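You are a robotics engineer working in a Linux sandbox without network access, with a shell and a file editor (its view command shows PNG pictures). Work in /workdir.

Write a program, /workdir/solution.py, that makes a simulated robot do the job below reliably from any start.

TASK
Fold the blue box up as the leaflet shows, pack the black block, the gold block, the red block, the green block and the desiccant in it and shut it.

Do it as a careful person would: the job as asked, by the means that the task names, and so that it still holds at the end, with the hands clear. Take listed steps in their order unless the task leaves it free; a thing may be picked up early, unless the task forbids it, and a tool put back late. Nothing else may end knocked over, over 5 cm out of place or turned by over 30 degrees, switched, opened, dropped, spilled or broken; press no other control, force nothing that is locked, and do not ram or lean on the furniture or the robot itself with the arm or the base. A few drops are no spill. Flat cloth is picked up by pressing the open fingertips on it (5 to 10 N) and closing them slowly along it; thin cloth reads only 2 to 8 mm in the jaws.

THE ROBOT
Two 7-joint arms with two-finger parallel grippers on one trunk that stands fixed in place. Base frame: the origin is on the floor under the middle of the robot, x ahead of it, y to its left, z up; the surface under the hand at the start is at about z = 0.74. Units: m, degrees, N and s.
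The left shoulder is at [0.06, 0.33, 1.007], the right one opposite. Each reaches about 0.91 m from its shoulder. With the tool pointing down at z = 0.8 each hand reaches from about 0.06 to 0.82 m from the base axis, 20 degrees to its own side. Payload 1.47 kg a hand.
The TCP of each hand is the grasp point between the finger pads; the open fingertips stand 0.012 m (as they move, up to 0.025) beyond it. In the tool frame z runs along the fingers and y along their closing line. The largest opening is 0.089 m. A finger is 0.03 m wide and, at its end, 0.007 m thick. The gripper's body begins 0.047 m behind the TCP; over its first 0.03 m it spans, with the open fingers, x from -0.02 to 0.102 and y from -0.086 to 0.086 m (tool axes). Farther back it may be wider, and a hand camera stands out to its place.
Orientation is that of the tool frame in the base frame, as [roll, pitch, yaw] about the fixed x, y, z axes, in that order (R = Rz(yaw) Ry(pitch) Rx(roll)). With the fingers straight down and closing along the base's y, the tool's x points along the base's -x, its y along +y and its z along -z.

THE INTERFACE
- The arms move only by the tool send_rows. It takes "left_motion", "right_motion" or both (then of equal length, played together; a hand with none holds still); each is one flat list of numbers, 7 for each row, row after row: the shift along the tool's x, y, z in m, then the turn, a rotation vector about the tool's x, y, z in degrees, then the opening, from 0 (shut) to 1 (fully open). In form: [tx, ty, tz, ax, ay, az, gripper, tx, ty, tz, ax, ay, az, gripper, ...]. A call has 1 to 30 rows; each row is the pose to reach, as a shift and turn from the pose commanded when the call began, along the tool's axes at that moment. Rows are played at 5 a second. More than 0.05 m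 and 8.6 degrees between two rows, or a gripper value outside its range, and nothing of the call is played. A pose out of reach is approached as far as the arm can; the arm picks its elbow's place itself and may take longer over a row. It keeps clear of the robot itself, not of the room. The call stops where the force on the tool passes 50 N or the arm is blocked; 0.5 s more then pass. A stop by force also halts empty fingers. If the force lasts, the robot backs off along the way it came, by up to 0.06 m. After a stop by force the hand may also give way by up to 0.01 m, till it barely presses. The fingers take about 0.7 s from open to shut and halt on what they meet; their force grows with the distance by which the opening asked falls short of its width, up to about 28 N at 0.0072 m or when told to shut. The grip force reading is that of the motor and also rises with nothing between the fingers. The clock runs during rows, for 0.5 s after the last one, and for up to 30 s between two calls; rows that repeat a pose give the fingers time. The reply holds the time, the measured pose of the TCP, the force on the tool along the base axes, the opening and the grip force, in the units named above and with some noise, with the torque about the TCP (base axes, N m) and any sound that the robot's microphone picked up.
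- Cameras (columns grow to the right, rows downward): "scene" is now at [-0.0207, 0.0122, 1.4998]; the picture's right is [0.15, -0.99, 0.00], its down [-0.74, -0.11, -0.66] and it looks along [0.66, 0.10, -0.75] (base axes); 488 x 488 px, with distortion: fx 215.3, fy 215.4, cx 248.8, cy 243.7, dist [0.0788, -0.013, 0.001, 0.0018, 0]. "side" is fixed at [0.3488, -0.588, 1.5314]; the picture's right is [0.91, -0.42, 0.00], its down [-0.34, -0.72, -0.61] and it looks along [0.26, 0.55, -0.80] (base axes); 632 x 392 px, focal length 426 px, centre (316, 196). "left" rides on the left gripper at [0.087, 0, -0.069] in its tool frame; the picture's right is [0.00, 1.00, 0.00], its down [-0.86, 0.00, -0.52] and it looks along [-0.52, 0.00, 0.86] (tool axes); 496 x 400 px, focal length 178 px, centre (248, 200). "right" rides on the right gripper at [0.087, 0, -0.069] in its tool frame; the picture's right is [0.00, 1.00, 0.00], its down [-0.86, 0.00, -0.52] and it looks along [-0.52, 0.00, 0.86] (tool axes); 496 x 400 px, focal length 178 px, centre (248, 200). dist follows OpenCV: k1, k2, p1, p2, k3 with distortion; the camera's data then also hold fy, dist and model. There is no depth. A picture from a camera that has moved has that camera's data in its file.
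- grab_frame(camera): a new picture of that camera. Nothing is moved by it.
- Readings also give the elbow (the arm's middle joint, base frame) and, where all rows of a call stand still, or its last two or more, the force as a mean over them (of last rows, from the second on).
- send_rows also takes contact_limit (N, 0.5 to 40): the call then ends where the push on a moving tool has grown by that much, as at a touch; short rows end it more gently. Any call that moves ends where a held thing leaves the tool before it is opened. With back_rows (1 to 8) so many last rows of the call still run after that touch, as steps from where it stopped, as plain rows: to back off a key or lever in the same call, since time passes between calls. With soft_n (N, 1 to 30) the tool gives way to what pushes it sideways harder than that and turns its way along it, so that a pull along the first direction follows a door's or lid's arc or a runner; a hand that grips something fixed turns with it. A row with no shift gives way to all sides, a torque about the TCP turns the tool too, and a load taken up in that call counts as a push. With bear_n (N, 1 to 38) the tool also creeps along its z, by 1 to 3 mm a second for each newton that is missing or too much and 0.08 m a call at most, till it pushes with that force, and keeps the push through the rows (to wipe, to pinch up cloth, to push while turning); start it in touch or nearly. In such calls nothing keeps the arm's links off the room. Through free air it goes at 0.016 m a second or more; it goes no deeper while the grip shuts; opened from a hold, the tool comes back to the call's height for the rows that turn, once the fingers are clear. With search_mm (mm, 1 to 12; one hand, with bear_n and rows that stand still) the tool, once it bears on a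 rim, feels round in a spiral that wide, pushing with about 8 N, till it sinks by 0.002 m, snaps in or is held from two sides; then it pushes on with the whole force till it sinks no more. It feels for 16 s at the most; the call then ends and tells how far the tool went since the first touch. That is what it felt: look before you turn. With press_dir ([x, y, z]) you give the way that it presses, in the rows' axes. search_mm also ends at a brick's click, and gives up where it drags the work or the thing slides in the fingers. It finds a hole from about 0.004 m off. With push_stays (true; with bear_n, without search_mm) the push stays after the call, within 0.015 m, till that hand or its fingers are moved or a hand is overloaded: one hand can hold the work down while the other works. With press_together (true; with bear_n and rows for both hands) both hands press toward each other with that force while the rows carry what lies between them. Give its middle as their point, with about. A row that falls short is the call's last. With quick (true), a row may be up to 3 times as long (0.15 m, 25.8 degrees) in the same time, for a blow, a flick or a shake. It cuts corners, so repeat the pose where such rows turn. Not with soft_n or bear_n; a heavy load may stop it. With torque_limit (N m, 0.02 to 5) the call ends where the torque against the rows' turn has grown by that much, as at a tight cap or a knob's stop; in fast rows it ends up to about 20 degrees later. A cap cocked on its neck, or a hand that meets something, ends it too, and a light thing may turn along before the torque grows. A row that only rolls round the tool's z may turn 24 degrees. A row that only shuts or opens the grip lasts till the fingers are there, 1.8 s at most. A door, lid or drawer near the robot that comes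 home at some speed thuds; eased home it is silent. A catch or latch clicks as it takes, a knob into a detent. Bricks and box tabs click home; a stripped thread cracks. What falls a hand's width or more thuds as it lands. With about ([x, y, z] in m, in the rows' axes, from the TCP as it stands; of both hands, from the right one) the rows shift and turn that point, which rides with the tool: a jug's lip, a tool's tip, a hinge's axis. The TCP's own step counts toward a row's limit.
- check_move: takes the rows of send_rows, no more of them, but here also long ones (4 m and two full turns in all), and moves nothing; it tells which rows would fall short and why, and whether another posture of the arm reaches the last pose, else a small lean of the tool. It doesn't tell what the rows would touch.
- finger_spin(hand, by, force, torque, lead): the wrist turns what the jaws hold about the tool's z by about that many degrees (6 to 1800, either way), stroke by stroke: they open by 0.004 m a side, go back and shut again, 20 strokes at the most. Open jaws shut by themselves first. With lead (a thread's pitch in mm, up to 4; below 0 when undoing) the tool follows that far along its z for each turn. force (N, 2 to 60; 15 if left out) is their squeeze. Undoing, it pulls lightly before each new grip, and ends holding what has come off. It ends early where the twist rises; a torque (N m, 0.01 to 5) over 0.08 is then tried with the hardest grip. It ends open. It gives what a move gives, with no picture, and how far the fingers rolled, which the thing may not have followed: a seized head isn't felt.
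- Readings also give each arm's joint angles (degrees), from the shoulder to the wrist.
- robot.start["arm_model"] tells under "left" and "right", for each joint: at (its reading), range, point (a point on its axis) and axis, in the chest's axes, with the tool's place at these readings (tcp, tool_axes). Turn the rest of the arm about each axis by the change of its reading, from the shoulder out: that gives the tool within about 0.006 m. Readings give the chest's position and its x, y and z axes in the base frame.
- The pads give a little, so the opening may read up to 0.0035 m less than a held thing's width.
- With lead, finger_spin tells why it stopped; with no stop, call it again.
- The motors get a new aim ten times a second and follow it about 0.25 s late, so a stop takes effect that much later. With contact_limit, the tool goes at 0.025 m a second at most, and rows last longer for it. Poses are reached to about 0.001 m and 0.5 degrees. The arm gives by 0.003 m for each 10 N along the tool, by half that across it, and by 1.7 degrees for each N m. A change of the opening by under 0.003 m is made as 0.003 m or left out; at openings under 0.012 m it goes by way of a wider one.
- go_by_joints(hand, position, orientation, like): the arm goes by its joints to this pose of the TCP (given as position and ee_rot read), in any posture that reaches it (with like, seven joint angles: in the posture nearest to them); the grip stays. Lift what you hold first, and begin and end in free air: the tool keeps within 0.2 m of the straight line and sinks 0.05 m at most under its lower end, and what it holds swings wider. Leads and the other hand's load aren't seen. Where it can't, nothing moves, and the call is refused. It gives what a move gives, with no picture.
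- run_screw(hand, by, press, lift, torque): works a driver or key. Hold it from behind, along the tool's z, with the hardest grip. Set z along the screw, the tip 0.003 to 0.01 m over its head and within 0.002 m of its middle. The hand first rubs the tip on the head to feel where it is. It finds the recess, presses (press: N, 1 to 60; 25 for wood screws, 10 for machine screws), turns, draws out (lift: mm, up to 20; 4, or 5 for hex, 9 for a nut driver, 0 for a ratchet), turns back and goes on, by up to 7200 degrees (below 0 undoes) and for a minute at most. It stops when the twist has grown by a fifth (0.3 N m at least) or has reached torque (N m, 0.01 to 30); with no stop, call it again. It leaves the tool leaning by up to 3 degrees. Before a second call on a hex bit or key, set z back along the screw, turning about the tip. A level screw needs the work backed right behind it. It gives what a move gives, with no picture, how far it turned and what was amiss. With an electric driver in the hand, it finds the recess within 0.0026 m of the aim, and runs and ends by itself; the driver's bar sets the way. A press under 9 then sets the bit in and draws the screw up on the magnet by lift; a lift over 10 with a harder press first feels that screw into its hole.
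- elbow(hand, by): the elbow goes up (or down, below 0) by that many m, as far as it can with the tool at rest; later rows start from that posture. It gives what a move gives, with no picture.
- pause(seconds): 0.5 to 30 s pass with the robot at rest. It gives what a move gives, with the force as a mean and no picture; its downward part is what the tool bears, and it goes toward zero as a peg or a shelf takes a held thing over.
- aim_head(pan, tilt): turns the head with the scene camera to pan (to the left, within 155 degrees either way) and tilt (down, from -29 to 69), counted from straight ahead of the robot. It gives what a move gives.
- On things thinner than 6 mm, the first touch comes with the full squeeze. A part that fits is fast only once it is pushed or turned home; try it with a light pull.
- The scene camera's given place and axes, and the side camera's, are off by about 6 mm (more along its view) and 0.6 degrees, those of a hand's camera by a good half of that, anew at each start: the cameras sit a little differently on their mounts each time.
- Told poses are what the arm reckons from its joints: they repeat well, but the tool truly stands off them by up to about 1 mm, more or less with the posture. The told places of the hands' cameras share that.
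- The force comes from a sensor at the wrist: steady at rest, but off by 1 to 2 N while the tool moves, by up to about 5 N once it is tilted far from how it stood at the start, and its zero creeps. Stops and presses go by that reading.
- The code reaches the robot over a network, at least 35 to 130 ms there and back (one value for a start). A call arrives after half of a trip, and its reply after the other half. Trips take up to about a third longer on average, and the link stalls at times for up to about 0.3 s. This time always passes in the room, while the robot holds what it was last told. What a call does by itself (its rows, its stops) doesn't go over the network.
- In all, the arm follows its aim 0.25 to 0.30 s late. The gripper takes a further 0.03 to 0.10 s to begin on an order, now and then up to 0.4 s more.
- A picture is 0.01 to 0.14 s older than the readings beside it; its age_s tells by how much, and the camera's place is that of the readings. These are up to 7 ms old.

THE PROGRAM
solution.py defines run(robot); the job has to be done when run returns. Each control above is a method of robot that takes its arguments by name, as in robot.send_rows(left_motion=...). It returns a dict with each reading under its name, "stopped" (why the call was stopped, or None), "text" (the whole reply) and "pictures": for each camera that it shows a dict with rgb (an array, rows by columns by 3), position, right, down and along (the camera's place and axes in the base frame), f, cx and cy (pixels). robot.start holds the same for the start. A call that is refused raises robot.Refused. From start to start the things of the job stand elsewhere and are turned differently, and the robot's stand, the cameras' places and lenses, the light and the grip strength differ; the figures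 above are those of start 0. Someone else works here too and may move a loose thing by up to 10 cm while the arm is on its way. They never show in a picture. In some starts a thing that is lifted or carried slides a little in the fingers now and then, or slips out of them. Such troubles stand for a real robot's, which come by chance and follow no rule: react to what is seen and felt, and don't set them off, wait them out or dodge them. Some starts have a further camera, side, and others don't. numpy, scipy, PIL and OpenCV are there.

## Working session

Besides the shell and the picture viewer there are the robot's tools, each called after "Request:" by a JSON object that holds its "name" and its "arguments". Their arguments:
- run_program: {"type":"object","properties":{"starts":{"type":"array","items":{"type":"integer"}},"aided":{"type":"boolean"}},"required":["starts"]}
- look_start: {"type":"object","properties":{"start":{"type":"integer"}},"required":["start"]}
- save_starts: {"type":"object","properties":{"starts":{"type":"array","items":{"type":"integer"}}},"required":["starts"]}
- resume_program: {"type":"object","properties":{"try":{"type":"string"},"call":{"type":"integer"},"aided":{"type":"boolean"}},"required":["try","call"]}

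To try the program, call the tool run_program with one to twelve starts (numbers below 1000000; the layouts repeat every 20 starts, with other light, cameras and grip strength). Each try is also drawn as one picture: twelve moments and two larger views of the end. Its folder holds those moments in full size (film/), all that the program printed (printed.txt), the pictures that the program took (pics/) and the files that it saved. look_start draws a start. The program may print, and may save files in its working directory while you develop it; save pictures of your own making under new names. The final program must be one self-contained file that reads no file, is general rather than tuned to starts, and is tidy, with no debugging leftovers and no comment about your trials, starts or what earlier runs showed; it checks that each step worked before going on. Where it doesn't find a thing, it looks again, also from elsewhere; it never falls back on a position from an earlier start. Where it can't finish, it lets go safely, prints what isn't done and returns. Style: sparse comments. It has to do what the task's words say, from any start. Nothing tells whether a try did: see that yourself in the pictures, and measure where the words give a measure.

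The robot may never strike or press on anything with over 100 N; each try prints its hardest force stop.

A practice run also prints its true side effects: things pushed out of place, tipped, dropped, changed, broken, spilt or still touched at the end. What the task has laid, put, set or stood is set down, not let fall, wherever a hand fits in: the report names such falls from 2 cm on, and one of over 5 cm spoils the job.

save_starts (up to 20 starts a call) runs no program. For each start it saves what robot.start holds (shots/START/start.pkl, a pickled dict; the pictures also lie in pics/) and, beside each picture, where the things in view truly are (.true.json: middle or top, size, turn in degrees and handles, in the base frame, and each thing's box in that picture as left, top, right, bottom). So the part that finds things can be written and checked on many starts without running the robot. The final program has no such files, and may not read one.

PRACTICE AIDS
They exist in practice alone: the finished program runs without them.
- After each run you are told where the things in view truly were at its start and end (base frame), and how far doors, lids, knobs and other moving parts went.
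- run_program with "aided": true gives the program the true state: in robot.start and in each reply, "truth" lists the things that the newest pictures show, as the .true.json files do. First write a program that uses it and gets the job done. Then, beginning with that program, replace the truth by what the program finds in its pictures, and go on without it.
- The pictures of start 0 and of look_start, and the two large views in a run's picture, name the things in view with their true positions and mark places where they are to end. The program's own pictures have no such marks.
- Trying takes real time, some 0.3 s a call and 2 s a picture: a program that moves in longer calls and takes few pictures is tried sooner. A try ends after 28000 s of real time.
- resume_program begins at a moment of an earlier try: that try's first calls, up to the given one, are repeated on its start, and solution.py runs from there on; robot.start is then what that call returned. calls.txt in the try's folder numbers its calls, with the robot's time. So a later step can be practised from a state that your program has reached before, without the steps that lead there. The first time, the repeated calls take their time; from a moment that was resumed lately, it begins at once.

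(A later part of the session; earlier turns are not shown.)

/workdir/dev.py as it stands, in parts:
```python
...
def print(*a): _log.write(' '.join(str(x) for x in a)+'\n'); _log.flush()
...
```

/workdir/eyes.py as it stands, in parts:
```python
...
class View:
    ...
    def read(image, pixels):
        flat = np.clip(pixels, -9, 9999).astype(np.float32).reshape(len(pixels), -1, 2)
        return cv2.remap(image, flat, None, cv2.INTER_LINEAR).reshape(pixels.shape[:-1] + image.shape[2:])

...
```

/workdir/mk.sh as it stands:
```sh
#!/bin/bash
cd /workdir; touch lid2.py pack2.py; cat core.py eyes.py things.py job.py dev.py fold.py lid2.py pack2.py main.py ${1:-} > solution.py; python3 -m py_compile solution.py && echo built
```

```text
truly, at the start (base frame, m): blue box middle [0.417, 0.09, 0.741], turned 170.0 degrees; black block middle [0.786, 0.303, 0.758], turned -126.0 degrees; blue box inside top [0.417, 0.089, 0.743], turned 170.0 degrees; gold block middle [0.619, 0.245, 0.758], turned 72.0 degrees; red block middle [0.644, 0.173, 0.758], turned 107.0 degrees; green block middle [0.628, -0.026, 0.758], turned -62.0 degrees; desiccant middle [0.558, -0.171, 0.754], turned -13.0 degrees; blue box left lid wing middle [0.472, -0.144, 0.741], turned to 0.0 degrees (shut 90.0, open 0.0); blue box lid middle [0.378, -0.123, 0.741], turned to 0.0 degrees (shut 90.0, open 0.0); blue box left back ear middle [0.502, -0.038, 0.741], turned to 0.0 degrees (shut 90.0, open 0.0); blue box back wall middle [0.397, -0.019, 0.741], turned to -0.0 degrees (shut 90.0, open 0.0); blue box lid flap middle [0.36, -0.223, 0.741], turned to 0.0 degrees (shut 90.0, open 0.0); blue box wall top middle [0.442, 0.227, 0.741], turned to -0.0 degrees (shut 90.0, open 0.0); blue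 box front wall middle [0.437, 0.2, 0.741], turned to -0.0 degrees (shut 90.0, open 0.0); blue box inner wall middle [0.447, 0.254, 0.741], turned to 0.0 degrees (shut 90.0, open 0.0); blue box right front ear middle [0.333, 0.22, 0.741], turned to -0.0 degrees (shut 90.0, open 0.0)
truly, at the end (base frame, m): blue box middle [0.235, 0.237, 1.195], turned -158.0 degrees; black block middle [0.269, 0.269, 1.141], turned -101.0 degrees; blue box inside top [0.236, 0.235, 1.195], turned -158.0 degrees; gold block middle [0.255, 0.198, 1.135], turned 79.0 degrees; red block middle [0.646, 0.17, 0.761], turned 92.0 degrees; green block middle [0.635, -0.023, 0.758], turned -55.0 degrees; desiccant middle [0.571, -0.181, 0.754], turned -28.0 degrees; blue box lid flap middle [0.325, -0.021, 1.193], turned to 109.1 degrees (shut 90.0, open 0.0); blue box left side middle [0.27, 0.237, 1.117], turned to 89.0 degrees (shut 90.0, open 0.0); blue box wall top middle [0.299, 0.309, 1.208], turned to 89.1 degrees (shut 90.0, open 0.0); blue box left front ear middle [0.283, 0.317, 1.153], turned to 89.6 degrees (shut 90.0, open 0.0); blue box inner wall middle [0.275, 0.31, 1.204], turned to 90.0 degrees (shut 90.0, open 0.0); blue box front wall middle [0.276, 0.317, 1.205], turned to 89.4 degrees (shut 90.0, open 0.0); blue box left back ear middle [0.251, 0.155, 1.137], turned to 92.2 degrees (shut 90.0, open 0.0); blue box lid middle [0.272, 0.035, 1.188], turned to 13.8 degrees (shut 90.0, open 0.0); blue box right front ear middle [0.268, 0.311, 1.257], turned to 89.6 degrees (shut 90.0, open 0.0)
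truly, parts that move: blue box left lid wing turns from 90 (shut) to 0 (open) degrees: 0 at the start, -0.3 to 79.1 on the way, 43.3 at the end; blue box lid turns from 90 (shut) to 0 (open) degrees: 0 at the start, -0.3 to 13.8 on the way, 13.8 at the end; blue box left back ear turns from 90 (shut) to 0 (open) degrees: 0 at the start, -37.2 to 163.8 on the way, 92.2 at the end; blue box back wall turns from 90 (shut) to 0 (open) degrees: -0 at the start, -0 to 82.6 on the way, 19 at the end; blue box lid flap turns from 90 (shut) to 0 (open) degrees: 0 at the start, -4.9 to 150.9 on the way, 109.1 at the end; blue box wall top turns from 90 (shut) to 0 (open) degrees: -0 at the start, -0 to 96.6 on the way, 89.1 at the end; blue box front wall turns from 90 (shut) to 0 (open) degrees: -0 at the start, -0.1 to 90.5 on the way, 89.4 at the end; blue box inner wall turns from 90 (shut) to 0 (open) degrees: 0 at the start, -10.6 to 109 on the way, 90 at the end

start 18: the program ran to its end; ended at 1018 s after 655 calls; force stops 0; side effects: none; picture: runs/061_start18/film.png
truly, at the start (base frame, m): blue box middle [0.497, -0.004, 0.741], turned -168.0 degrees; black block middle [0.67, 0.124, 0.758], turned 103.0 degrees; blue box inside top [0.498, -0.006, 0.743], turned -168.0 degrees; gold block middle [0.695, 0.024, 0.758], turned -127.0 degrees; red block middle [0.7, -0.067, 0.758], turned -77.0 degrees; green block middle [0.693, -0.258, 0.758], turned -107.0 degrees; desiccant middle [0.703, -0.139, 0.754], turned 49.0 degrees; blue box right lid wing middle [0.448, -0.24, 0.741], turned to 0.0 degrees (shut 90.0, open 0.0); blue box front wall middle [0.474, 0.104, 0.741], turned to -0.0 degrees (shut 90.0, open 0.0); blue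 box wall top middle [0.469, 0.132, 0.741], turned to -0.0 degrees (shut 90.0, open 0.0); blue box lid middle [0.542, -0.217, 0.741], turned to 0.0 degrees (shut 90.0, open 0.0); blue box inner wall middle [0.463, 0.159, 0.741], turned to 0.0 degrees (shut 90.0, open 0.0); blue box lid flap middle [0.562, -0.316, 0.741], turned to 0.0 degrees (shut 90.0, open 0.0); blue box right front ear middle [0.37, 0.084, 0.741], turned to -0.0 degrees (shut 90.0, open 0.0); blue box right back ear middle [0.416, -0.135, 0.741], turned to 0.0 degrees (shut 90.0, open 0.0); blue box left front ear middle [0.578, 0.127, 0.741], turned to -0.0 degrees (shut 90.0, open 0.0)
truly, at the end (base frame, m): blue box middle [0.48, -0.002, 0.741], turned -180.0 degrees; black block middle [0.523, 0.029, 0.761], turned 91.0 degrees; blue box inside top [0.48, -0.003, 0.743], turned -180.0 degrees; gold block middle [0.53, -0.026, 0.764], turned -93.0 degrees; red block middle [0.474, 0.031, 0.761], turned -89.0 degrees; green block middle [0.475, -0.04, 0.761], turned -179.0 degrees; desiccant middle [0.429, -0.005, 0.757], turned 14.0 degrees; blue box wall top middle [0.48, 0.082, 0.79], turned to 90.6 degrees (shut 90.0, open 0.0); blue box front wall middle [0.48, 0.085, 0.766], turned to 89.4 degrees (shut 90.0, open 0.0); blue box lid flap middle [0.48, 0.075, 0.768], turned to 90.1 degrees (shut 90.0, open 0.0); blue box inner wall middle [0.48, 0.078, 0.766], turned to 88.5 degrees (shut 90.0, open 0.0); blue box right front ear middle [0.427, 0.081, 0.766], turned to 89.6 degrees (shut 90.0, open 0.0); blue box left front ear middle [0.532, 0.082, 0.766], turned to 89.6 degrees (shut 90.0, open 0.0); blue box lid middle [0.48, -0.006, 0.789], turned to 90.2 degrees (shut 90.0, open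 0.0); blue box back wall middle [0.481, -0.088, 0.766], turned to 90.6 degrees (shut 90.0, open 0.0); blue box left back ear middle [0.535, -0.083, 0.766], turned to 93.6 degrees (shut 90.0, open 0.0)
truly, parts that move: blue box right lid wing turns from 90 (shut) to 0 (open) degrees: 0 at the start, -0.4 to 93.9 on the way, 87.7 at the end; blue box front wall turns from 90 (shut) to 0 (open) degrees: -0 at the start, -0.1 to 90.6 on the way, 89.4 at the end; blue box wall top turns from 90 (shut) to 0 (open) degrees: -0 at the start, -0 to 96.8 on the way, 90.6 at the end; blue box lid turns from 90 (shut) to 0 (open) degrees: 0 at the start, -0.3 to 90.2 on the way, 90.2 at the end; blue box inner wall turns from 90 (shut) to 0 (open) degrees: 0 at the start, -8.7 to 108.5 on the way, 88.5 at the end; blue box lid flap turns from 90 (shut) to 0 (open) degrees: 0 at the start, -5.2 to 151.8 on the way, 90.1 at the end; blue box right front ear turns from 90 (shut) to 0 (open) degrees: -0 at the start, -27.9 to 145.4 on the way, 89.6 at the end; blue box right back ear turns from 90 (shut) to 0 (open) degrees: 0 at the start, -27.9 to 162.5 on the way, 92.8 at the end

start 19: the program ran to its end; ended at 1180 s after 800 calls; force stops 0; side effects: none; picture: runs/061_start19/film.png
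truly, at the start (base frame, m): blue box middle [0.526, 0.065, 0.741], turned 168.0 degrees; black block middle [0.716, 0.178, 0.758], turned -58.0 degrees; blue box inside top [0.526, 0.063, 0.743], turned 168.0 degrees; gold block middle [0.713, -0.179, 0.758], turned 1.0 degrees; red block middle [0.789, 0.192, 0.758], turned 79.0 degrees; green block middle [0.74, -0.052, 0.758], turned -108.0 degrees; desiccant middle [0.632, -0.298, 0.754], turned 92.0 degrees; blue box lid flap middle [0.46, -0.247, 0.741], turned to 0.0 degrees (shut 90.0, open 0.0); blue box right lid wing middle [0.387, -0.131, 0.741], turned to 0.0 degrees (shut 90.0, open 0.0); blue box lid middle [0.481, -0.148, 0.741], turned to 0.0 degrees (shut 90.0, open 0.0); blue box left lid wing middle [0.575, -0.171, 0.741], turned to 0.0 degrees (shut 90.0, open 0.0); blue box back wall middle [0.503, -0.044, 0.741], turned to -0.0 degrees (shut 90.0, open 0.0); blue box right back ear middle [0.4, -0.022, 0.741], turned to 0.0 degrees (shut 90.0, open 0.0); blue box left back ear middle [0.607, -0.065, 0.741], turned to 0.0 degrees (shut 90.0, open 0.0); folded orange shirt middle [0.575, 0.488, 0.769], turned -89.0 degrees; folded orange shirt middle [0.582, 0.491, 0.749], turned -91.0 degrees
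truly, at the end (base frame, m): blue box middle [0.502, 0.021, 0.741], turned -178.0 degrees; black block middle [0.543, 0.051, 0.761], turned -88.0 degrees; blue box inside top [0.502, 0.02, 0.743], turned -178.0 degrees; gold block middle [0.547, -0.017, 0.761], turned 1.0 degrees; red block middle [0.5, 0.051, 0.764], turned 91.0 degrees; green block middle [0.5, -0.018, 0.761], turned -89.0 degrees; desiccant middle [0.499, -0.059, 0.76], turned 81.0 degrees; blue box wall top middle [0.5, 0.105, 0.79], turned to 93.4 degrees (shut 90.0, open 0.0); blue box front wall middle [0.5, 0.108, 0.766], turned to 89.4 degrees (shut 90.0, open 0.0); blue box inner wall middle [0.5, 0.101, 0.766], turned to 85.8 degrees (shut 90.0, open 0.0); blue box left front ear middle [0.552, 0.106, 0.766], turned to 89.6 degrees (shut 90.0, open 0.0); blue box lid middle [0.508, -0.196, 0.75], turned to 3.2 degrees (shut 90.0, open 0.0); blue box lid flap middle [0.511, -0.276, 0.777], turned to 86.1 degrees (shut 90.0, open 0.0); blue box left lid wing middle [0.6, -0.195, 0.762], turned to 39.1 degrees (shut 90.0, open 0.0); blue box right lid wing middle [0.417, -0.2, 0.763], turned to 40.4 degrees (shut 90.0, open 0.0); blue box left back ear middle [0.558, -0.06, 0.766], turned to 90.5 degrees (shut 90.0, open 0.0)
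truly, parts that move: blue box lid flap turns from 90 (shut) to 0 (open) degrees: 0 at the start, -4.9 to 149.7 on the way, 86.1 at the end; blue box right lid wing turns from 90 (shut) to 0 (open) degrees: 0 at the start, 0 to 79.9 on the way, 40.4 at the end; blue box lid turns from 90 (shut) to 0 (open) degrees: 0 at the start, -0.2 to 14 on the way, 3.2 at the end; blue box left lid wing turns from 90 (shut) to 0 (open) degrees: 0 at the start, -0.7 to 79.1 on the way, 39.1 at the end; blue box back wall turns from 90 (shut) to 0 (open) degrees: -0 at the start, -0 to 82.3 on the way, 1.8 at the end; blue box right back ear turns from 90 (shut) to 0 (open) degrees: 0 at the start, -25.5 to 161.4 on the way, 91.9 at the end; blue box left back ear turns from 90 (shut) to 0 (open) degrees: 0 at the start, -43.8 to 164.9 on the way, 90.5 at the end; blue box inner wall turns from 90 (shut) to 0 (open) degrees: 0 at the start, -9.7 to 108.7 on the way, 85.8 at the end
```

```bash
cd /workdir && ./mk.sh; for s in 16 12 15; do echo ==== $s; case $s in 15) grep -n -A9 "FAULT box" runs/061_start$s/log.txt | cut -c1-160;; *) awk '/STEP packing the red/{p=1} p' runs/061_start$s/log.txt | cut -c1-170 | head -70;; esac; done
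```

```text
built
==== 16
713.6 STEP packing the red block call 471 real 1239 cpu 36
FAULT item [-3.5 -79 0.0]
713.6   plan left [9.2 34 15.0 26 6.0 8.0 114]
    red b 0.00 [641 94] [0.4 -78 28]
    red b 0.94 [642 171] [1.2 -0.5 -2.1]
719.9   plan left [9.1 3.7 25 26 6.0 8.0 204]
    red b 1.00 [644 172] [2.6 -0.2 -0.5]
    red b 1.00 [644 172] [2.9 -0.2 -0.6]
732.0   grip l[260 14.7 17.8] F[-0.5 -0.6 -4.6] w42
740.5 FAULT slip l[53 23 80] F[0.4 -1.5 0.9] w50
packing the red block: stopped in row 8 (left hand): the force on the tool changed by as much as was asked; the commanded pose now lies on the row's line, as far along as
757.6  box [391 130 6.2] 0.00 [92 -95 -29] lid=5/12
761.3  box [391 130 6.2] 0.00 [63 -111 -18.8] lid=5/12
765.9  box [391 130 6.2] 0.00 [1.4 -196 43] BW=2/19
770.5  box [391 130 6.2] 0.00 [158 -108 -15.8] BW=74/ lid=6/14 flap=-6/110 FBE=9/92 FW=-6/ NBE=30/ NW=117/
Not done: the box is not in sight
==== 12
691.3 STEP packing the red block call 447 real 1188 cpu 36
FAULT item [-26 0.1 0.0]
691.3   plan left [9.2 -8.1 15.0 26 6.0 8.0 66]
    red b 0.39 [736 71] [-10.8 2.8 0.6]
    red b 1.00 [749 68] [1.6 0.4 -0.5]
697.4   plan left [9.0 -11.8 25 26 6.0 7.8 80]
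    red b 1.00 [748 69] [1.5 0.8 -1.0]
    red b 1.00 [749 68] [2.0 0.2 -0.9]
711.5   grip l[253 50 19.1] F[-0.0 0.2 -4.3] w42
720.6 FAULT slip l[52 39 79] F[-0.3 -1.8 1.4] w50
packing the red block: stopped in row 3 (left hand): the force on the tool changed by as much as was asked; the commanded pose now lies on the row's line, as far along as
736.5  box [500 22 -0.7] 0.00 [-168 -25 16.3]
740.5  box [668 45 -17.7] 0.73 [-0.1 -2.4 -0.7]
    black 0.24 [719 61] [10.3 -4.3 -7.7]
    black 0.62 [709 61] [-0.2 -4.0 -9.0]
    gold  0.88 [698 -5.0] [3.3 -2.0 -0.7]
740.5 STEP packing the red block call 477 real 1263 cpu 40
740.5 room [668 45 -17.7] 170.0 [498 25 0.0] 4.2 edge 368.0
748.0  box [666 45 -17.6] 0.68 [-2.2 -2.2 -0.6]
758.6   slid r[-222 -122 21] F[2.9 1.1 1.5] w3
760.4   plan left [1.8 4.7 15.0 26 5.6 -1.5 197]
    red b 0.50 [561 74] [0.1 5.5 -1.7]
    red b 0.71 [573 70] [12.1 2.0 -1.5]
767.6   plan left [8.9 89 10.0 26 6.0 8.0 112]
    red b 0.56 [563 69] [1.9 1.2 13.1]
    red b 0.56 [562 69] [1.0 0.6 15.7]
774.0   plan left [8.9 -73 10.0 26 6.0 8.0 175]
    red b 0.50 [565 68] [4.1 -0.1 -11.4]
    red b 0.53 [566 67] [4.6 -1.3 -9.4]
781.9   plan left [8.9 82 10.0 26 6.0 8.0 123]
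    red b 0.56 [563 69] [1.9 0.8 12.7]
    red b 0.56 [562 69] [1.2 0.5 15.7]
790.0   plan left [8.9 -73 10.0 26 6.0 8.0 175]
    red b 0.50 [565 68] [3.9 0.1 -11.6]
    red b 0.53 [565 68] [4.0 0.2 -11.3]
798.0   plan left [8.9 80 10.0 26 6.0 8.0 126]
    red b 0.58 [561 69] [0.3 1.1 16.3]
    red b 0.56 [562 69] [0.9 0.9 14.9]
packing the red block: the red block doesn't show clearly
811.3  box [500 25 -1.0] 0.79 [0.3 -1.2 0.0]
    gold  1.00 [544 -13.9] [3.7 0.1 0.0]
811.3 STEP packing the red block call 515 real 1348 cpu 48
811.3 room [500 25 -1.0] 1.6 [498 25 0.0] 0.8 edge 368.0
811.3   plan left [8.9 -74 10.0 26 6.0 8.0 171]
    red b 0.56 [565 68] [4.0 0.3 -11.1]
    red b 0.50 [552 68] [-8.7 0.0 -6.8]
    red b 0.56 [562 66] [1.2 -1.8 -17.0]
826.1   plan left [8.9 75 10.0 26 6.0 8.0 131]
833.6 unwind left [86 -3.5 -67] [-2.5 9.7 -0.9 111 0.1 59 -4.6]
    red b 0.58 [562 69] [1.3 0.7 15.1]
    red b 0.58 [562 69] [1.5 0.9 13.7]
838.7   plan left [8.9 -74 10.0 26 6.0 8.0 174]
    red b 0.53 [565 68] [4.1 -0.3 -12.4]
    red b 0.50 [553 68] [-8.2 -0.2 -6.0]
    red b 0.53 [562 66] [0.8 -2.1 -17.7]
852.1   plan left [8.9 74 10.0 26 6.0 8.0 132]
    red b 0.56 [563 69] [2.1 0.9 13.5]
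    red b 0.53 [563 69] [1.8 0.6 14.9]
859.4   plan left [8.9 -73 10.0 26 6.0 8.0 174]
    red b 0.53 [565 68] [4.4 0.1 -10.9]
    red b 0.56 [565 67] [4.3 -0.8 -11.8]
867.4   plan left [8.9 80 10.0 26 6.0 8.0 125]
    red b 0.58 [563 69] [1.7 0.8 13.8]
    red b 0.53 [563 69] [1.7 0.7 14.0]
packing the red block: the red block doesn't show clearly
880.7  box [501 25 -1.0] 0.80 [0.6 -1.5 -0.0]
    gold  1.00 [544 -14.2] [3.9 -0.2 -0.0]
880.7 STEP packing the red block call 554 real 1426 cpu 57
880.7 room [501 25 -1.0] 1.6 [508 14.5 0.0] 0.8 edge 368.0
880.7   plan left [8.9 -74 10.0 26 6.0 8.0 173]
==== 15
87:FAULT box [-2.2 -36 0.0] -3
88-604.3  box [528 -32 -1.1] 0.82 [-0.4 -2.1 -0.1] flap=4/-1 FW=38/40 NBE=96/93
89-bending the near wing: the box has been moved
90-610.8  box [528 -31 -0.7] 0.85 [0.0 -0.9 0.3] flap=4/-1
91-610.8 STEP bending the near wing call 388 real 1109 cpu 36
92-610.8 room [528 -31 -0.7] 12.8 [530 -31 0.0] 12.4 edge 420.0
93-619.4  box [528 -32 -1.1] 0.79 [-0.4 -1.9 -0.1] flap=1/-1
94-632.5  box [529 -32 -0.7] 0.67 [-0.4 -1.0 0.3]
95-640.9   grip r[-109 -206 118] F[-0.4 -0.7 1.5] w3 NW=-1
96-650.7   up r[-83 -182 139] F[-1.5 0.3 0.0] w3 flap=-1 NW=79
--
203:FAULT box [-57 28 0.0] 17
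204-   !! 985.9 ['right hand out of reach, approached as far as the arm can: row 22 (row 22: the arm is stretched; short by 0.009 m and 2.0 degrees)']
205-   !! 987.4 ['right hand out of reach, approached as far as the arm can: row 1 (row 1: the arm is stretched; short by 0.039 m and 5.0 degrees)']
206-987.4  box [527 -36 0.1] 0.67 [-0.8 -1.3 0.1]
207-turning the lid over: the box has been moved
208-   !! 988.7 ['right hand out of reach, approached as far as the arm can: row 1 (row 1: the arm is stretched; short by 0.013 m and 0.0 degrees)']
209-993.3  box [528 -36 0.1] 0.69 [0.1 -1.2 0.1]
210-993.3 STEP turning the lid over call 633 real 1614 cpu 64
211-993.3 room [528 -36 0.1] 11.2 [530 -36 0.0] 11.5 edge 420.0
212-1000.8  box [527 -36 0.2] 0.69 [-0.8 -1.3 0.2]
```

```bash
cd /workdir && for s in 0 19; do echo ==== $s; awk '/STEP packing the desic/{p=1} p' runs/061_start$s/log.txt | cut -c1-150 | grep -v "black 1\|gold  1\|red b\|green 1" | head -34; tail -2 runs/061_start$s/log.txt; done; grep -n "room\|slid\|FAULT" runs/061_start15/log.txt | cut -c1-130 | head; python3 - <<'E'
import re,glob,numpy as np
for d in sorted(glob.glob('runs/060*')+glob.glob('runs/059*')):
    L=open(d+'/log.txt').read()
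    out=[]
    for n in ('black','gold ','red b','green','desic'):
        m=re.findall(r'    %s \d\.\d\d \[(\S+) (\S+)\]'%n,L); P=np.array(m,float)
        out.append(np.linalg.norm(P[0]-P[2]).round())
    print(d[5:],out and max(out),end='; ')
E
```

```text
==== 0
894.9 STEP packing the desiccant call 570 real 1460 cpu 49
894.9   plan right [9.3 0.0 15.0 26 6.0 8.0 102]
    desic 1.00 [692 -181] [1.0 -0.6 0.0]
    desic 1.00 [692 -180] [0.9 -0.3 0.0]
908.9   grip r[174 -146 13.4] F[-0.2 0.2 -0.1] w36
912.9 FAULT slip r[175 -98 58] F[0.0 0.3 -0.1] w44
packing the desiccant: the held thing left the tool
920.3  box [520 -34 0.2] 0.86 [-0.0 -1.3 0.2]
920.3 STEP packing the desiccant call 588 real 1487 cpu 52
920.3 room [520 -34 0.2] 0.5 [512 -34 0.0] 0.2 edge 372.0
    desic 0.50 [713 -150] [1.1 -1.4 -0.0]
    desic 0.50 [712 -149] [0.5 -0.1 0.0]
    desic 0.75 [714 -148] [2.2 0.6 0.0]
932.8   plan right [9.3 0.0 15.0 26 6.0 8.0 80]
    desic 0.62 [712 -147] [0.3 2.5 -0.0]
    desic 0.38 [712 -147] [-0.2 2.4 0.0]
    desic 0.00 [808 -112] [96 37 0.0]
    desic 0.50 [699 -149] [-12.9 -0.2 -0.0]
    desic 0.52 [712 -149] [0.1 -0.2 0.0]
946.9   plan right [9.3 0.0 15.0 26 6.0 8.0 82]
    desic 0.62 [713 -148] [0.8 1.2 0.0]
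    desic 0.00 [713 -148] [0.8 1.2 0.0]
    desic 0.00 [812 -112] [100 37 0.0]
    desic 0.54 [699 -149] [-13.2 -0.4 0.0]
957.9   plan right [9.3 0.0 15.0 26 6.0 8.0 95]
    desic 0.00 [699 -149] [-13.2 -0.4 0.0]
    desic 0.58 [711 -147] [-0.8 2.0 -0.0]
963.5   plan right [9.3 0.0 15.0 26 6.0 8.0 83]
    desic 0.62 [712 -147] [0.3 2.3 -0.0]
    desic 0.42 [711 -146] [-1.1 2.9 -0.0]
    desic 0.29 [819 -114] [107 35 0.0]
    desic 0.42 [713 -150] [1.4 -1.3 0.0]
    desic 0.50 [712 -149] [0.3 0.2 0.0]
    desic 0.62 [714 -148] [2.1 1.0 -0.0]
    green 1.00 [517 -72] [-0.1 -0.3 0.2]
Not done: packing the desiccant
==== 19
826.1 STEP packing the desiccant call 543 real 1391 cpu 47
826.1   plan right [9.1 -40 15.0 26 6.0 8.0 178]
    desic 0.96 [633 -298] [0.9 -0.1 -0.0]
    desic 1.00 [633 -298] [1.1 -0.0 -0.0]
839.1   grip r[123 -322 14.0] F[0.4 -0.1 0.1] w36
844.8 FAULT slip r[95 -270 124] F[0.1 -0.3 -0.1] w44
packing the desiccant: the held thing left the tool
851.6  box [504 19.8 1.5] 0.75 [1.6 -1.2 -0.5]
851.6 STEP packing the desiccant call 561 real 1423 cpu 50
851.6 room [504 19.8 1.5] 1.6 [502 19.8 0.0] 0.8 edge 372.0
    desic 0.54 [497 -62] [-2.0 -2.7 -0.0]
857.2   plan right [4.7 60 15.0 26 6.0 1.3 238]
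    desic 0.46 [498 -63] [-0.8 -4.3 0.0]
    desic 0.54 [498 -65] [-1.3 -5.9 0.0]
864.6   plan right [5.3 -80 0.0 18.0 6.0 2.4 187]
    desic 0.62 [499 -60] [0.2 -0.9 0.0]
    desic 0.00 [499 -60] [0.2 -0.9 0.0]
    desic 0.00
    desic 0.52 [498 -61] [-1.5 -2.3 -0.0]
880.2   plan right [5.0 60 15.0 26 6.0 1.6 238]
    desic 0.42 [498 -63] [-1.4 -4.1 -0.0]
    desic 0.46 [498 -62] [-1.0 -3.4 0.0]
    desic 0.58 [498 -62] [-1.1 -3.2 -0.0]
891.4   plan right [4.0 60 15.0 26 6.0 0.7 238]
    desic 0.50 [498 -63] [-1.3 -4.2 0.0]
    desic 0.50 [498 -64] [-1.5 -4.8 0.0]
    desic 0.67 [498 -61] [-1.3 -2.2 0.0]
902.6   plan right [5.1 60 15.0 26 6.0 1.7 238]
    desic 0.46 [498 -62] [-0.9 -3.4 0.0]
    desic 0.46 [498 -64] [-1.4 -4.5 0.0]
    desic 0.60 [497 -61] [-1.6 -2.2 0.0]
913.8   plan right [5.1 60 15.0 26 6.0 1.7 238]
    desic 0.54 [498 -63] [-1.2 -4.1 -0.0]
    desic 0.50 [498 -63] [-1.3 -3.6 0.0]
    green 1.00 [502 -18.5] [2.3 -0.5 0.5]
Not done: packing the desiccant
17: 98.9 STEP making room call 65 real 157 cpu 6
18: 98.9 room [575 42 -8.2] 33.8 [530 -38 0.0] 14.5 edge 420.0
20:115.3   slid r[-111 -126 21] F[0.0 0.7 2.6] w3
22:121.5 room [529 -37 0.2] 11.9 [530 -37 0.0] 12.2 edge 420.0
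71:467.6 room [527 -27 -0.7] 13.5 [530 -37 0.0] 12.5 edge 420.0
87:FAULT box [-2.2 -36 0.0] -3
92:610.8 room [528 -31 -0.7] 12.8 [530 -31 0.0] 12.4 edge 420.0
105:FAULT item [-6.6 -40 0.0]
130:FAULT item [-15.2 -11.2 0.0]
138:828.9 FAULT slip l[101 42 80] F[0.0 0.0 -0.2] w50
059_start20 4.0; 059_start23 833.0; 059_start24 3.0; 059_start26 6.0; 059_start27 3.0; 059_start28 3.0; 059_start30 4.0; 059_start32 4.0; 059_start34 3.0; 059_start35 6.0; 059_start36 4.0; 059_start37 17.0; 060_start1004 4.0; 060_start2017 6.0; 060_start3010 7.0; 060_start38 2.0; 060_start39 15.0; 060_start4016 5.0; 060_start41 4.0; 060_start42 5.0; 060_start45 2.0; 060_start49 5.0; 060_start51 4.0; 060_start53 5.0; 
```

```bash
cd /workdir && sed -n 1,9p runs/059_start23/log.txt | cut -c1-100; grep -h "black [01]" runs/059_start37/log.txt | head -3;  sed -n 3,8p runs/060_start39/log.txt | cut -c1-100; sed -n 15,100p runs/061_start15/log.txt | cut -c1-170; grep "room" runs/059_start35/log.txt
```

```text
  6.1 unwind left [81 -16.9 -63] [-7.1 8.9 3.9 110 -0.6 61 -93]
 10.8 unwind right [48 -19.2 -11.0] [-4.8 6.3 1.7 95 -0.4 78 -93]
 24.7 survey 0.89 [-1.4 -2.0 1.2 -0.3 -0.1 0.5] [-3.5 -3.7 6.7 0.2 0.3 0.0]
    black 0.46 [546 -521] [-53 -831 -19.6]
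    gold  0.87 [585 228] [-0.9 -0.7 1.1]
    red b 0.96 [637 -223] [-1.1 -0.9 -3.0]
    green 0.95 [592 -61] [-1.2 -0.7 0.4]
    desic 0.96 [581 3.2] [-2.1 -0.8 -0.0]
 24.7 STEP folding the near side call 16 real 66 cpu 6
    black 0.51 [785 206] [-15.8 -4.7 2.9]
    black 0.00 [785 206] [-15.8 -4.7 2.9]
    black 1.00 [801 212] [0.2 1.3 0.4]
 24.5 survey 0.86 [-5.2 -1.5 0.7 -0.3 0.2 -0.4] [2.6 -2.2 -4.0 -0.3 0.4 -0.2]
    black 0.48 [703 171] 
    gold  0.91 [715 -178] 
    red b 0.79 [787 193] 
    green 0.91 [742 -50] 
    desic 1.00 [634 -296] 
 82.5   over l[-31 -2.1 26] F[-8.1 0.5 11.0] w33 FS=0 NS=149
 98.9  box [575 42 -8.2] 0.84 [-0.4 0.2 -0.2] NS=89/ NFE=-24/-22 NBE=-24/-22
 98.9 STEP making room call 65 real 157 cpu 6
 98.9 room [575 42 -8.2] 33.8 [530 -38 0.0] 14.5 edge 420.0
105.4  box [575 41 -7.9] 0.70 [-0.4 -0.5 0.1]
115.3   slid r[-111 -126 21] F[0.0 0.7 2.6] w3
121.5  box [529 -37 0.2] 0.83 [-0.2 -0.1 0.2]
121.5 room [529 -37 0.2] 11.9 [530 -37 0.0] 12.2 edge 420.0
121.5 STEP folding the far side call 78 real 189 cpu 8
131.6  box [530 -37 0.2] 0.92 [0.6 -0.0 0.2]
143.9  box [531 -38 0.0] 0.86 [-0.1 0.2 0.0]
152.7   floor 0.1 [0.1 3.4]
159.8   lift [45 1.6] [14.2 -0.4] 2:14 10:13 18:13 27:12
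172.0   lift [45 6.2] [13.6 1.5] 14:14 22:13 31:14 39:12 48:10 52:9
181.8   over r[35 -0.3 22] F[7.7 -0.2 11.5] w34 FS=148 NS=89
197.6  box [528 -39 -1.0] 0.82 [-0.5 0.7 -0.0] FS=90/ FFE=-38/-27 FBE=-28/-27
197.6 STEP folding the front ears call 128 real 312 cpu 9
206.3  box [529 -39 -0.9] 0.76 [-0.4 1.2 0.1] FFE=-28/
215.0  box [528 -38 -1.2] 0.77 [-0.8 1.6 -0.2]
227.8   over l[-45 65 12.6] F[0.2 0.9 0.6] w0 NFE=142
243.3   over l[45 65 12.1] F[-0.6 0.3 0.2] w0 FFE=134
252.3  box [529 -41 -1.7] 0.83 [-0.6 0.1 0.3] FS=88/ FFE=78/76 NS=86/ NFE=83/81
252.3 STEP folding the back ears call 161 real 391 cpu 10
256.2  box [530 -40 -1.7] 0.78 [-0.4 0.9 0.3] NFE=85/81
266.4  box [530 -40 -1.6] 0.81 [-0.2 1.2 0.4] NFE=85/81
279.5   over r[-54 -52 12.8] F[0.3 0.2 0.2] w0 NBE=162
295.9   over r[56 -52 12.6] F[-0.3 0.1 -0.1] w0 FBE=164
308.2 unwind left [-98 -32 117] [-3.5 9.8 0.1 111 -0.1 59 -4.9]
311.3  box [530 -40 -1.8] 0.84 [0.0 0.6 0.2] FBE=95/94 NBE=94/93
311.3 STEP rolling the front wall call 196 real 472 cpu 11
315.8  box [530 -40 -1.7] 0.80 [0.4 0.6 0.3]
326.9  box [531 -39 -1.6] 0.76 [0.1 1.6 0.4] FS=84/85
334.4   floor 0.1 [0.1 3.2]
343.4   lift [51 0.3] [6.9 5.3] 0:7 7:8 16:10 25:10 34:10 46:7
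354.2   lift [50 1.1] [9.3 2.1] 18:10 26:11 37:10 47:10 54:6
358.0   grip l[0.6 135 33] F[-2.0 4.2 3.8] w3 FW=-0 WT=80 IW=10
364.7   up l[0.3 84 81] F[-4.4 3.5 13.2] w3 FW=89 WT=11 IW=-10
379.8   roll165 l[0.3 74 56] F[-0.0 0.1 2.5] w47 FW=81 WT=71 IW=9
382.4   roll195 l[0.6 67 38] F[-1.1 0.1 2.1] w47 FW=88 WT=91 IW=11
384.9   roll225 l[1.3 70 29] F[-0.8 -1.9 3.5] w37 FW=88 WT=97 IW=31
389.0   pinch l[-0.0 83 6.5] F[-0.0 -3.0 -0.2] w10 FW=90 WT=72 IW=109
   !! 394.0 ['heard: click, click']
397.2   seat l[0.4 79 51] F[-9.4 4.3 23] w0 FW=91 WT=93 IW=86
405.1  box [532 -39 -1.9] 0.78 [-0.3 0.1 0.1] FW=92/89 WT=92/93 IW=87/86 FS=91/ FFE=90/90 NS=91/ NFE=90/90
405.1 STEP raising the back wall call 261 real 627 cpu 12
410.1  box [532 -39 -2.0] 0.79 [-0.4 0.3 -0.0]
422.2  box [533 -41 -1.9] 0.81 [-1.1 1.3 0.1]
428.6   floor 2.0 [1.1 7.0]
433.0   lift [251 3.9] [3.1 5.1] 0:3 6:-0
437.7  box [533 -41 -1.9] 0.83 [-0.3 0.3 0.1]
445.9   floor 2.0 [0.8 4.4]
456.0   lift [256 3.3] [10.0 2.9] 0:10 6:7 11:5 17:5 23:0
460.3  box [532 -40 -1.8] 0.74 [-0.6 1.1 0.2]
raising the back wall: the lid's end doesn't come up
467.6  box [527 -27 -0.7] 0.87 [0.3 0.6 0.3]
467.6 STEP raising the back wall call 306 real 784 cpu 19
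467.6 room [527 -27 -0.7] 13.5 [530 -37 0.0] 12.5 edge 420.0
474.9  box [527 -30 -0.9] 0.75 [-0.2 -2.0 0.1] FBE=97/
486.0  box [527 -28 -0.7] 0.80 [-0.3 0.8 0.3]
493.9   floor 0.2 [0.0 3.7]
507.8   lift [252 0.2] [5.5 3.3] -0:5 5:6 11:6 17:6 23:5 29:4 35:3
512.1  box [527 -28 -0.8] 0.78 [-0.3 1.4 0.2] lid=5/
524.4   grip r[0.0 -232 187] F[-0.3 -1.9 1.6] w3 flap=-4
532.3   up r[-0.1 -29 233] F[1.8 -0.5 -0.5] w3 BW=80 flap=-4
546.6  box [527 -30 -0.8] 0.78 [0.5 -1.1 0.2] BW=38/ lid=11/15 flap=11/-1
546.6 STEP bending the far wing call 350 real 979 cpu 27
553.9  box [528 -31 -1.3] 0.72 [0.7 -1.6 -0.3] lid=12/15 flap=8/-1
565.9  box [527 -32 -1.0] 0.60 [-0.9 -3.1 0.0] NBE=96/93
574.6   grip r[108 -203 121] F[-1.0 -1.1 0.6] w3 FW=-0
582.8   up r[83 -180 142] F[2.8 -2.1 1.4] w3 flap=-1 FW=80
596.4  box [528 -30 -0.6] 0.77 [0.1 -0.4 0.4] flap=9/-1 FW=42/40
596.4 STEP bending the near wing call 379 real 1083 cpu 32
FAULT box [-2.2 -36 0.0] -3
604.3  box [528 -32 -1.1] 0.82 [-0.4 -2.1 -0.1] flap=4/-1 FW=38/40 NBE=96/93
bending the near wing: the box has been moved
610.8  box [528 -31 -0.7] 0.85 [0.0 -0.9 0.3] flap=4/-1
610.8 STEP bending the near wing call 388 real 1109 cpu 36
610.8 room [528 -31 -0.7] 12.8 [530 -31 0.0] 12.4 edge 420.0
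619.4  box [528 -32 -1.1] 0.79 [-0.4 -1.9 -0.1] flap=1/-1
632.5  box [529 -32 -0.7] 0.67 [-0.4 -1.0 0.3]
640.9   grip r[-109 -206 118] F[-0.4 -0.7 1.5] w3 NW=-1
650.7   up r[-83 -182 139] F[-1.5 0.3 0.0] w3 flap=-1 NW=79
664.8  box [528 -31 -0.8] 0.83 [0.1 -0.3 0.2] NW=43/40
664.8 STEP bending the flap call 418 real 1207 cpu 41
672.6  box [529 -33 -1.4] 0.81 [0.5 -2.0 -0.4] flap=-3/-1 NW=43/40
685.5  box [531 -35 -1.0] 0.77 [-1.0 -0.9 -0.0] NW=40/
 88.5 STEP making room call 59 real 249 cpu 7
 88.5 room [577 42 -8.9] 35.7 [530 -28 0.0] 14.6 edge 420.0
108.0 room [529 -29 -0.4] 13.2 [530 -29 0.0] 12.8 edge 420.0
```

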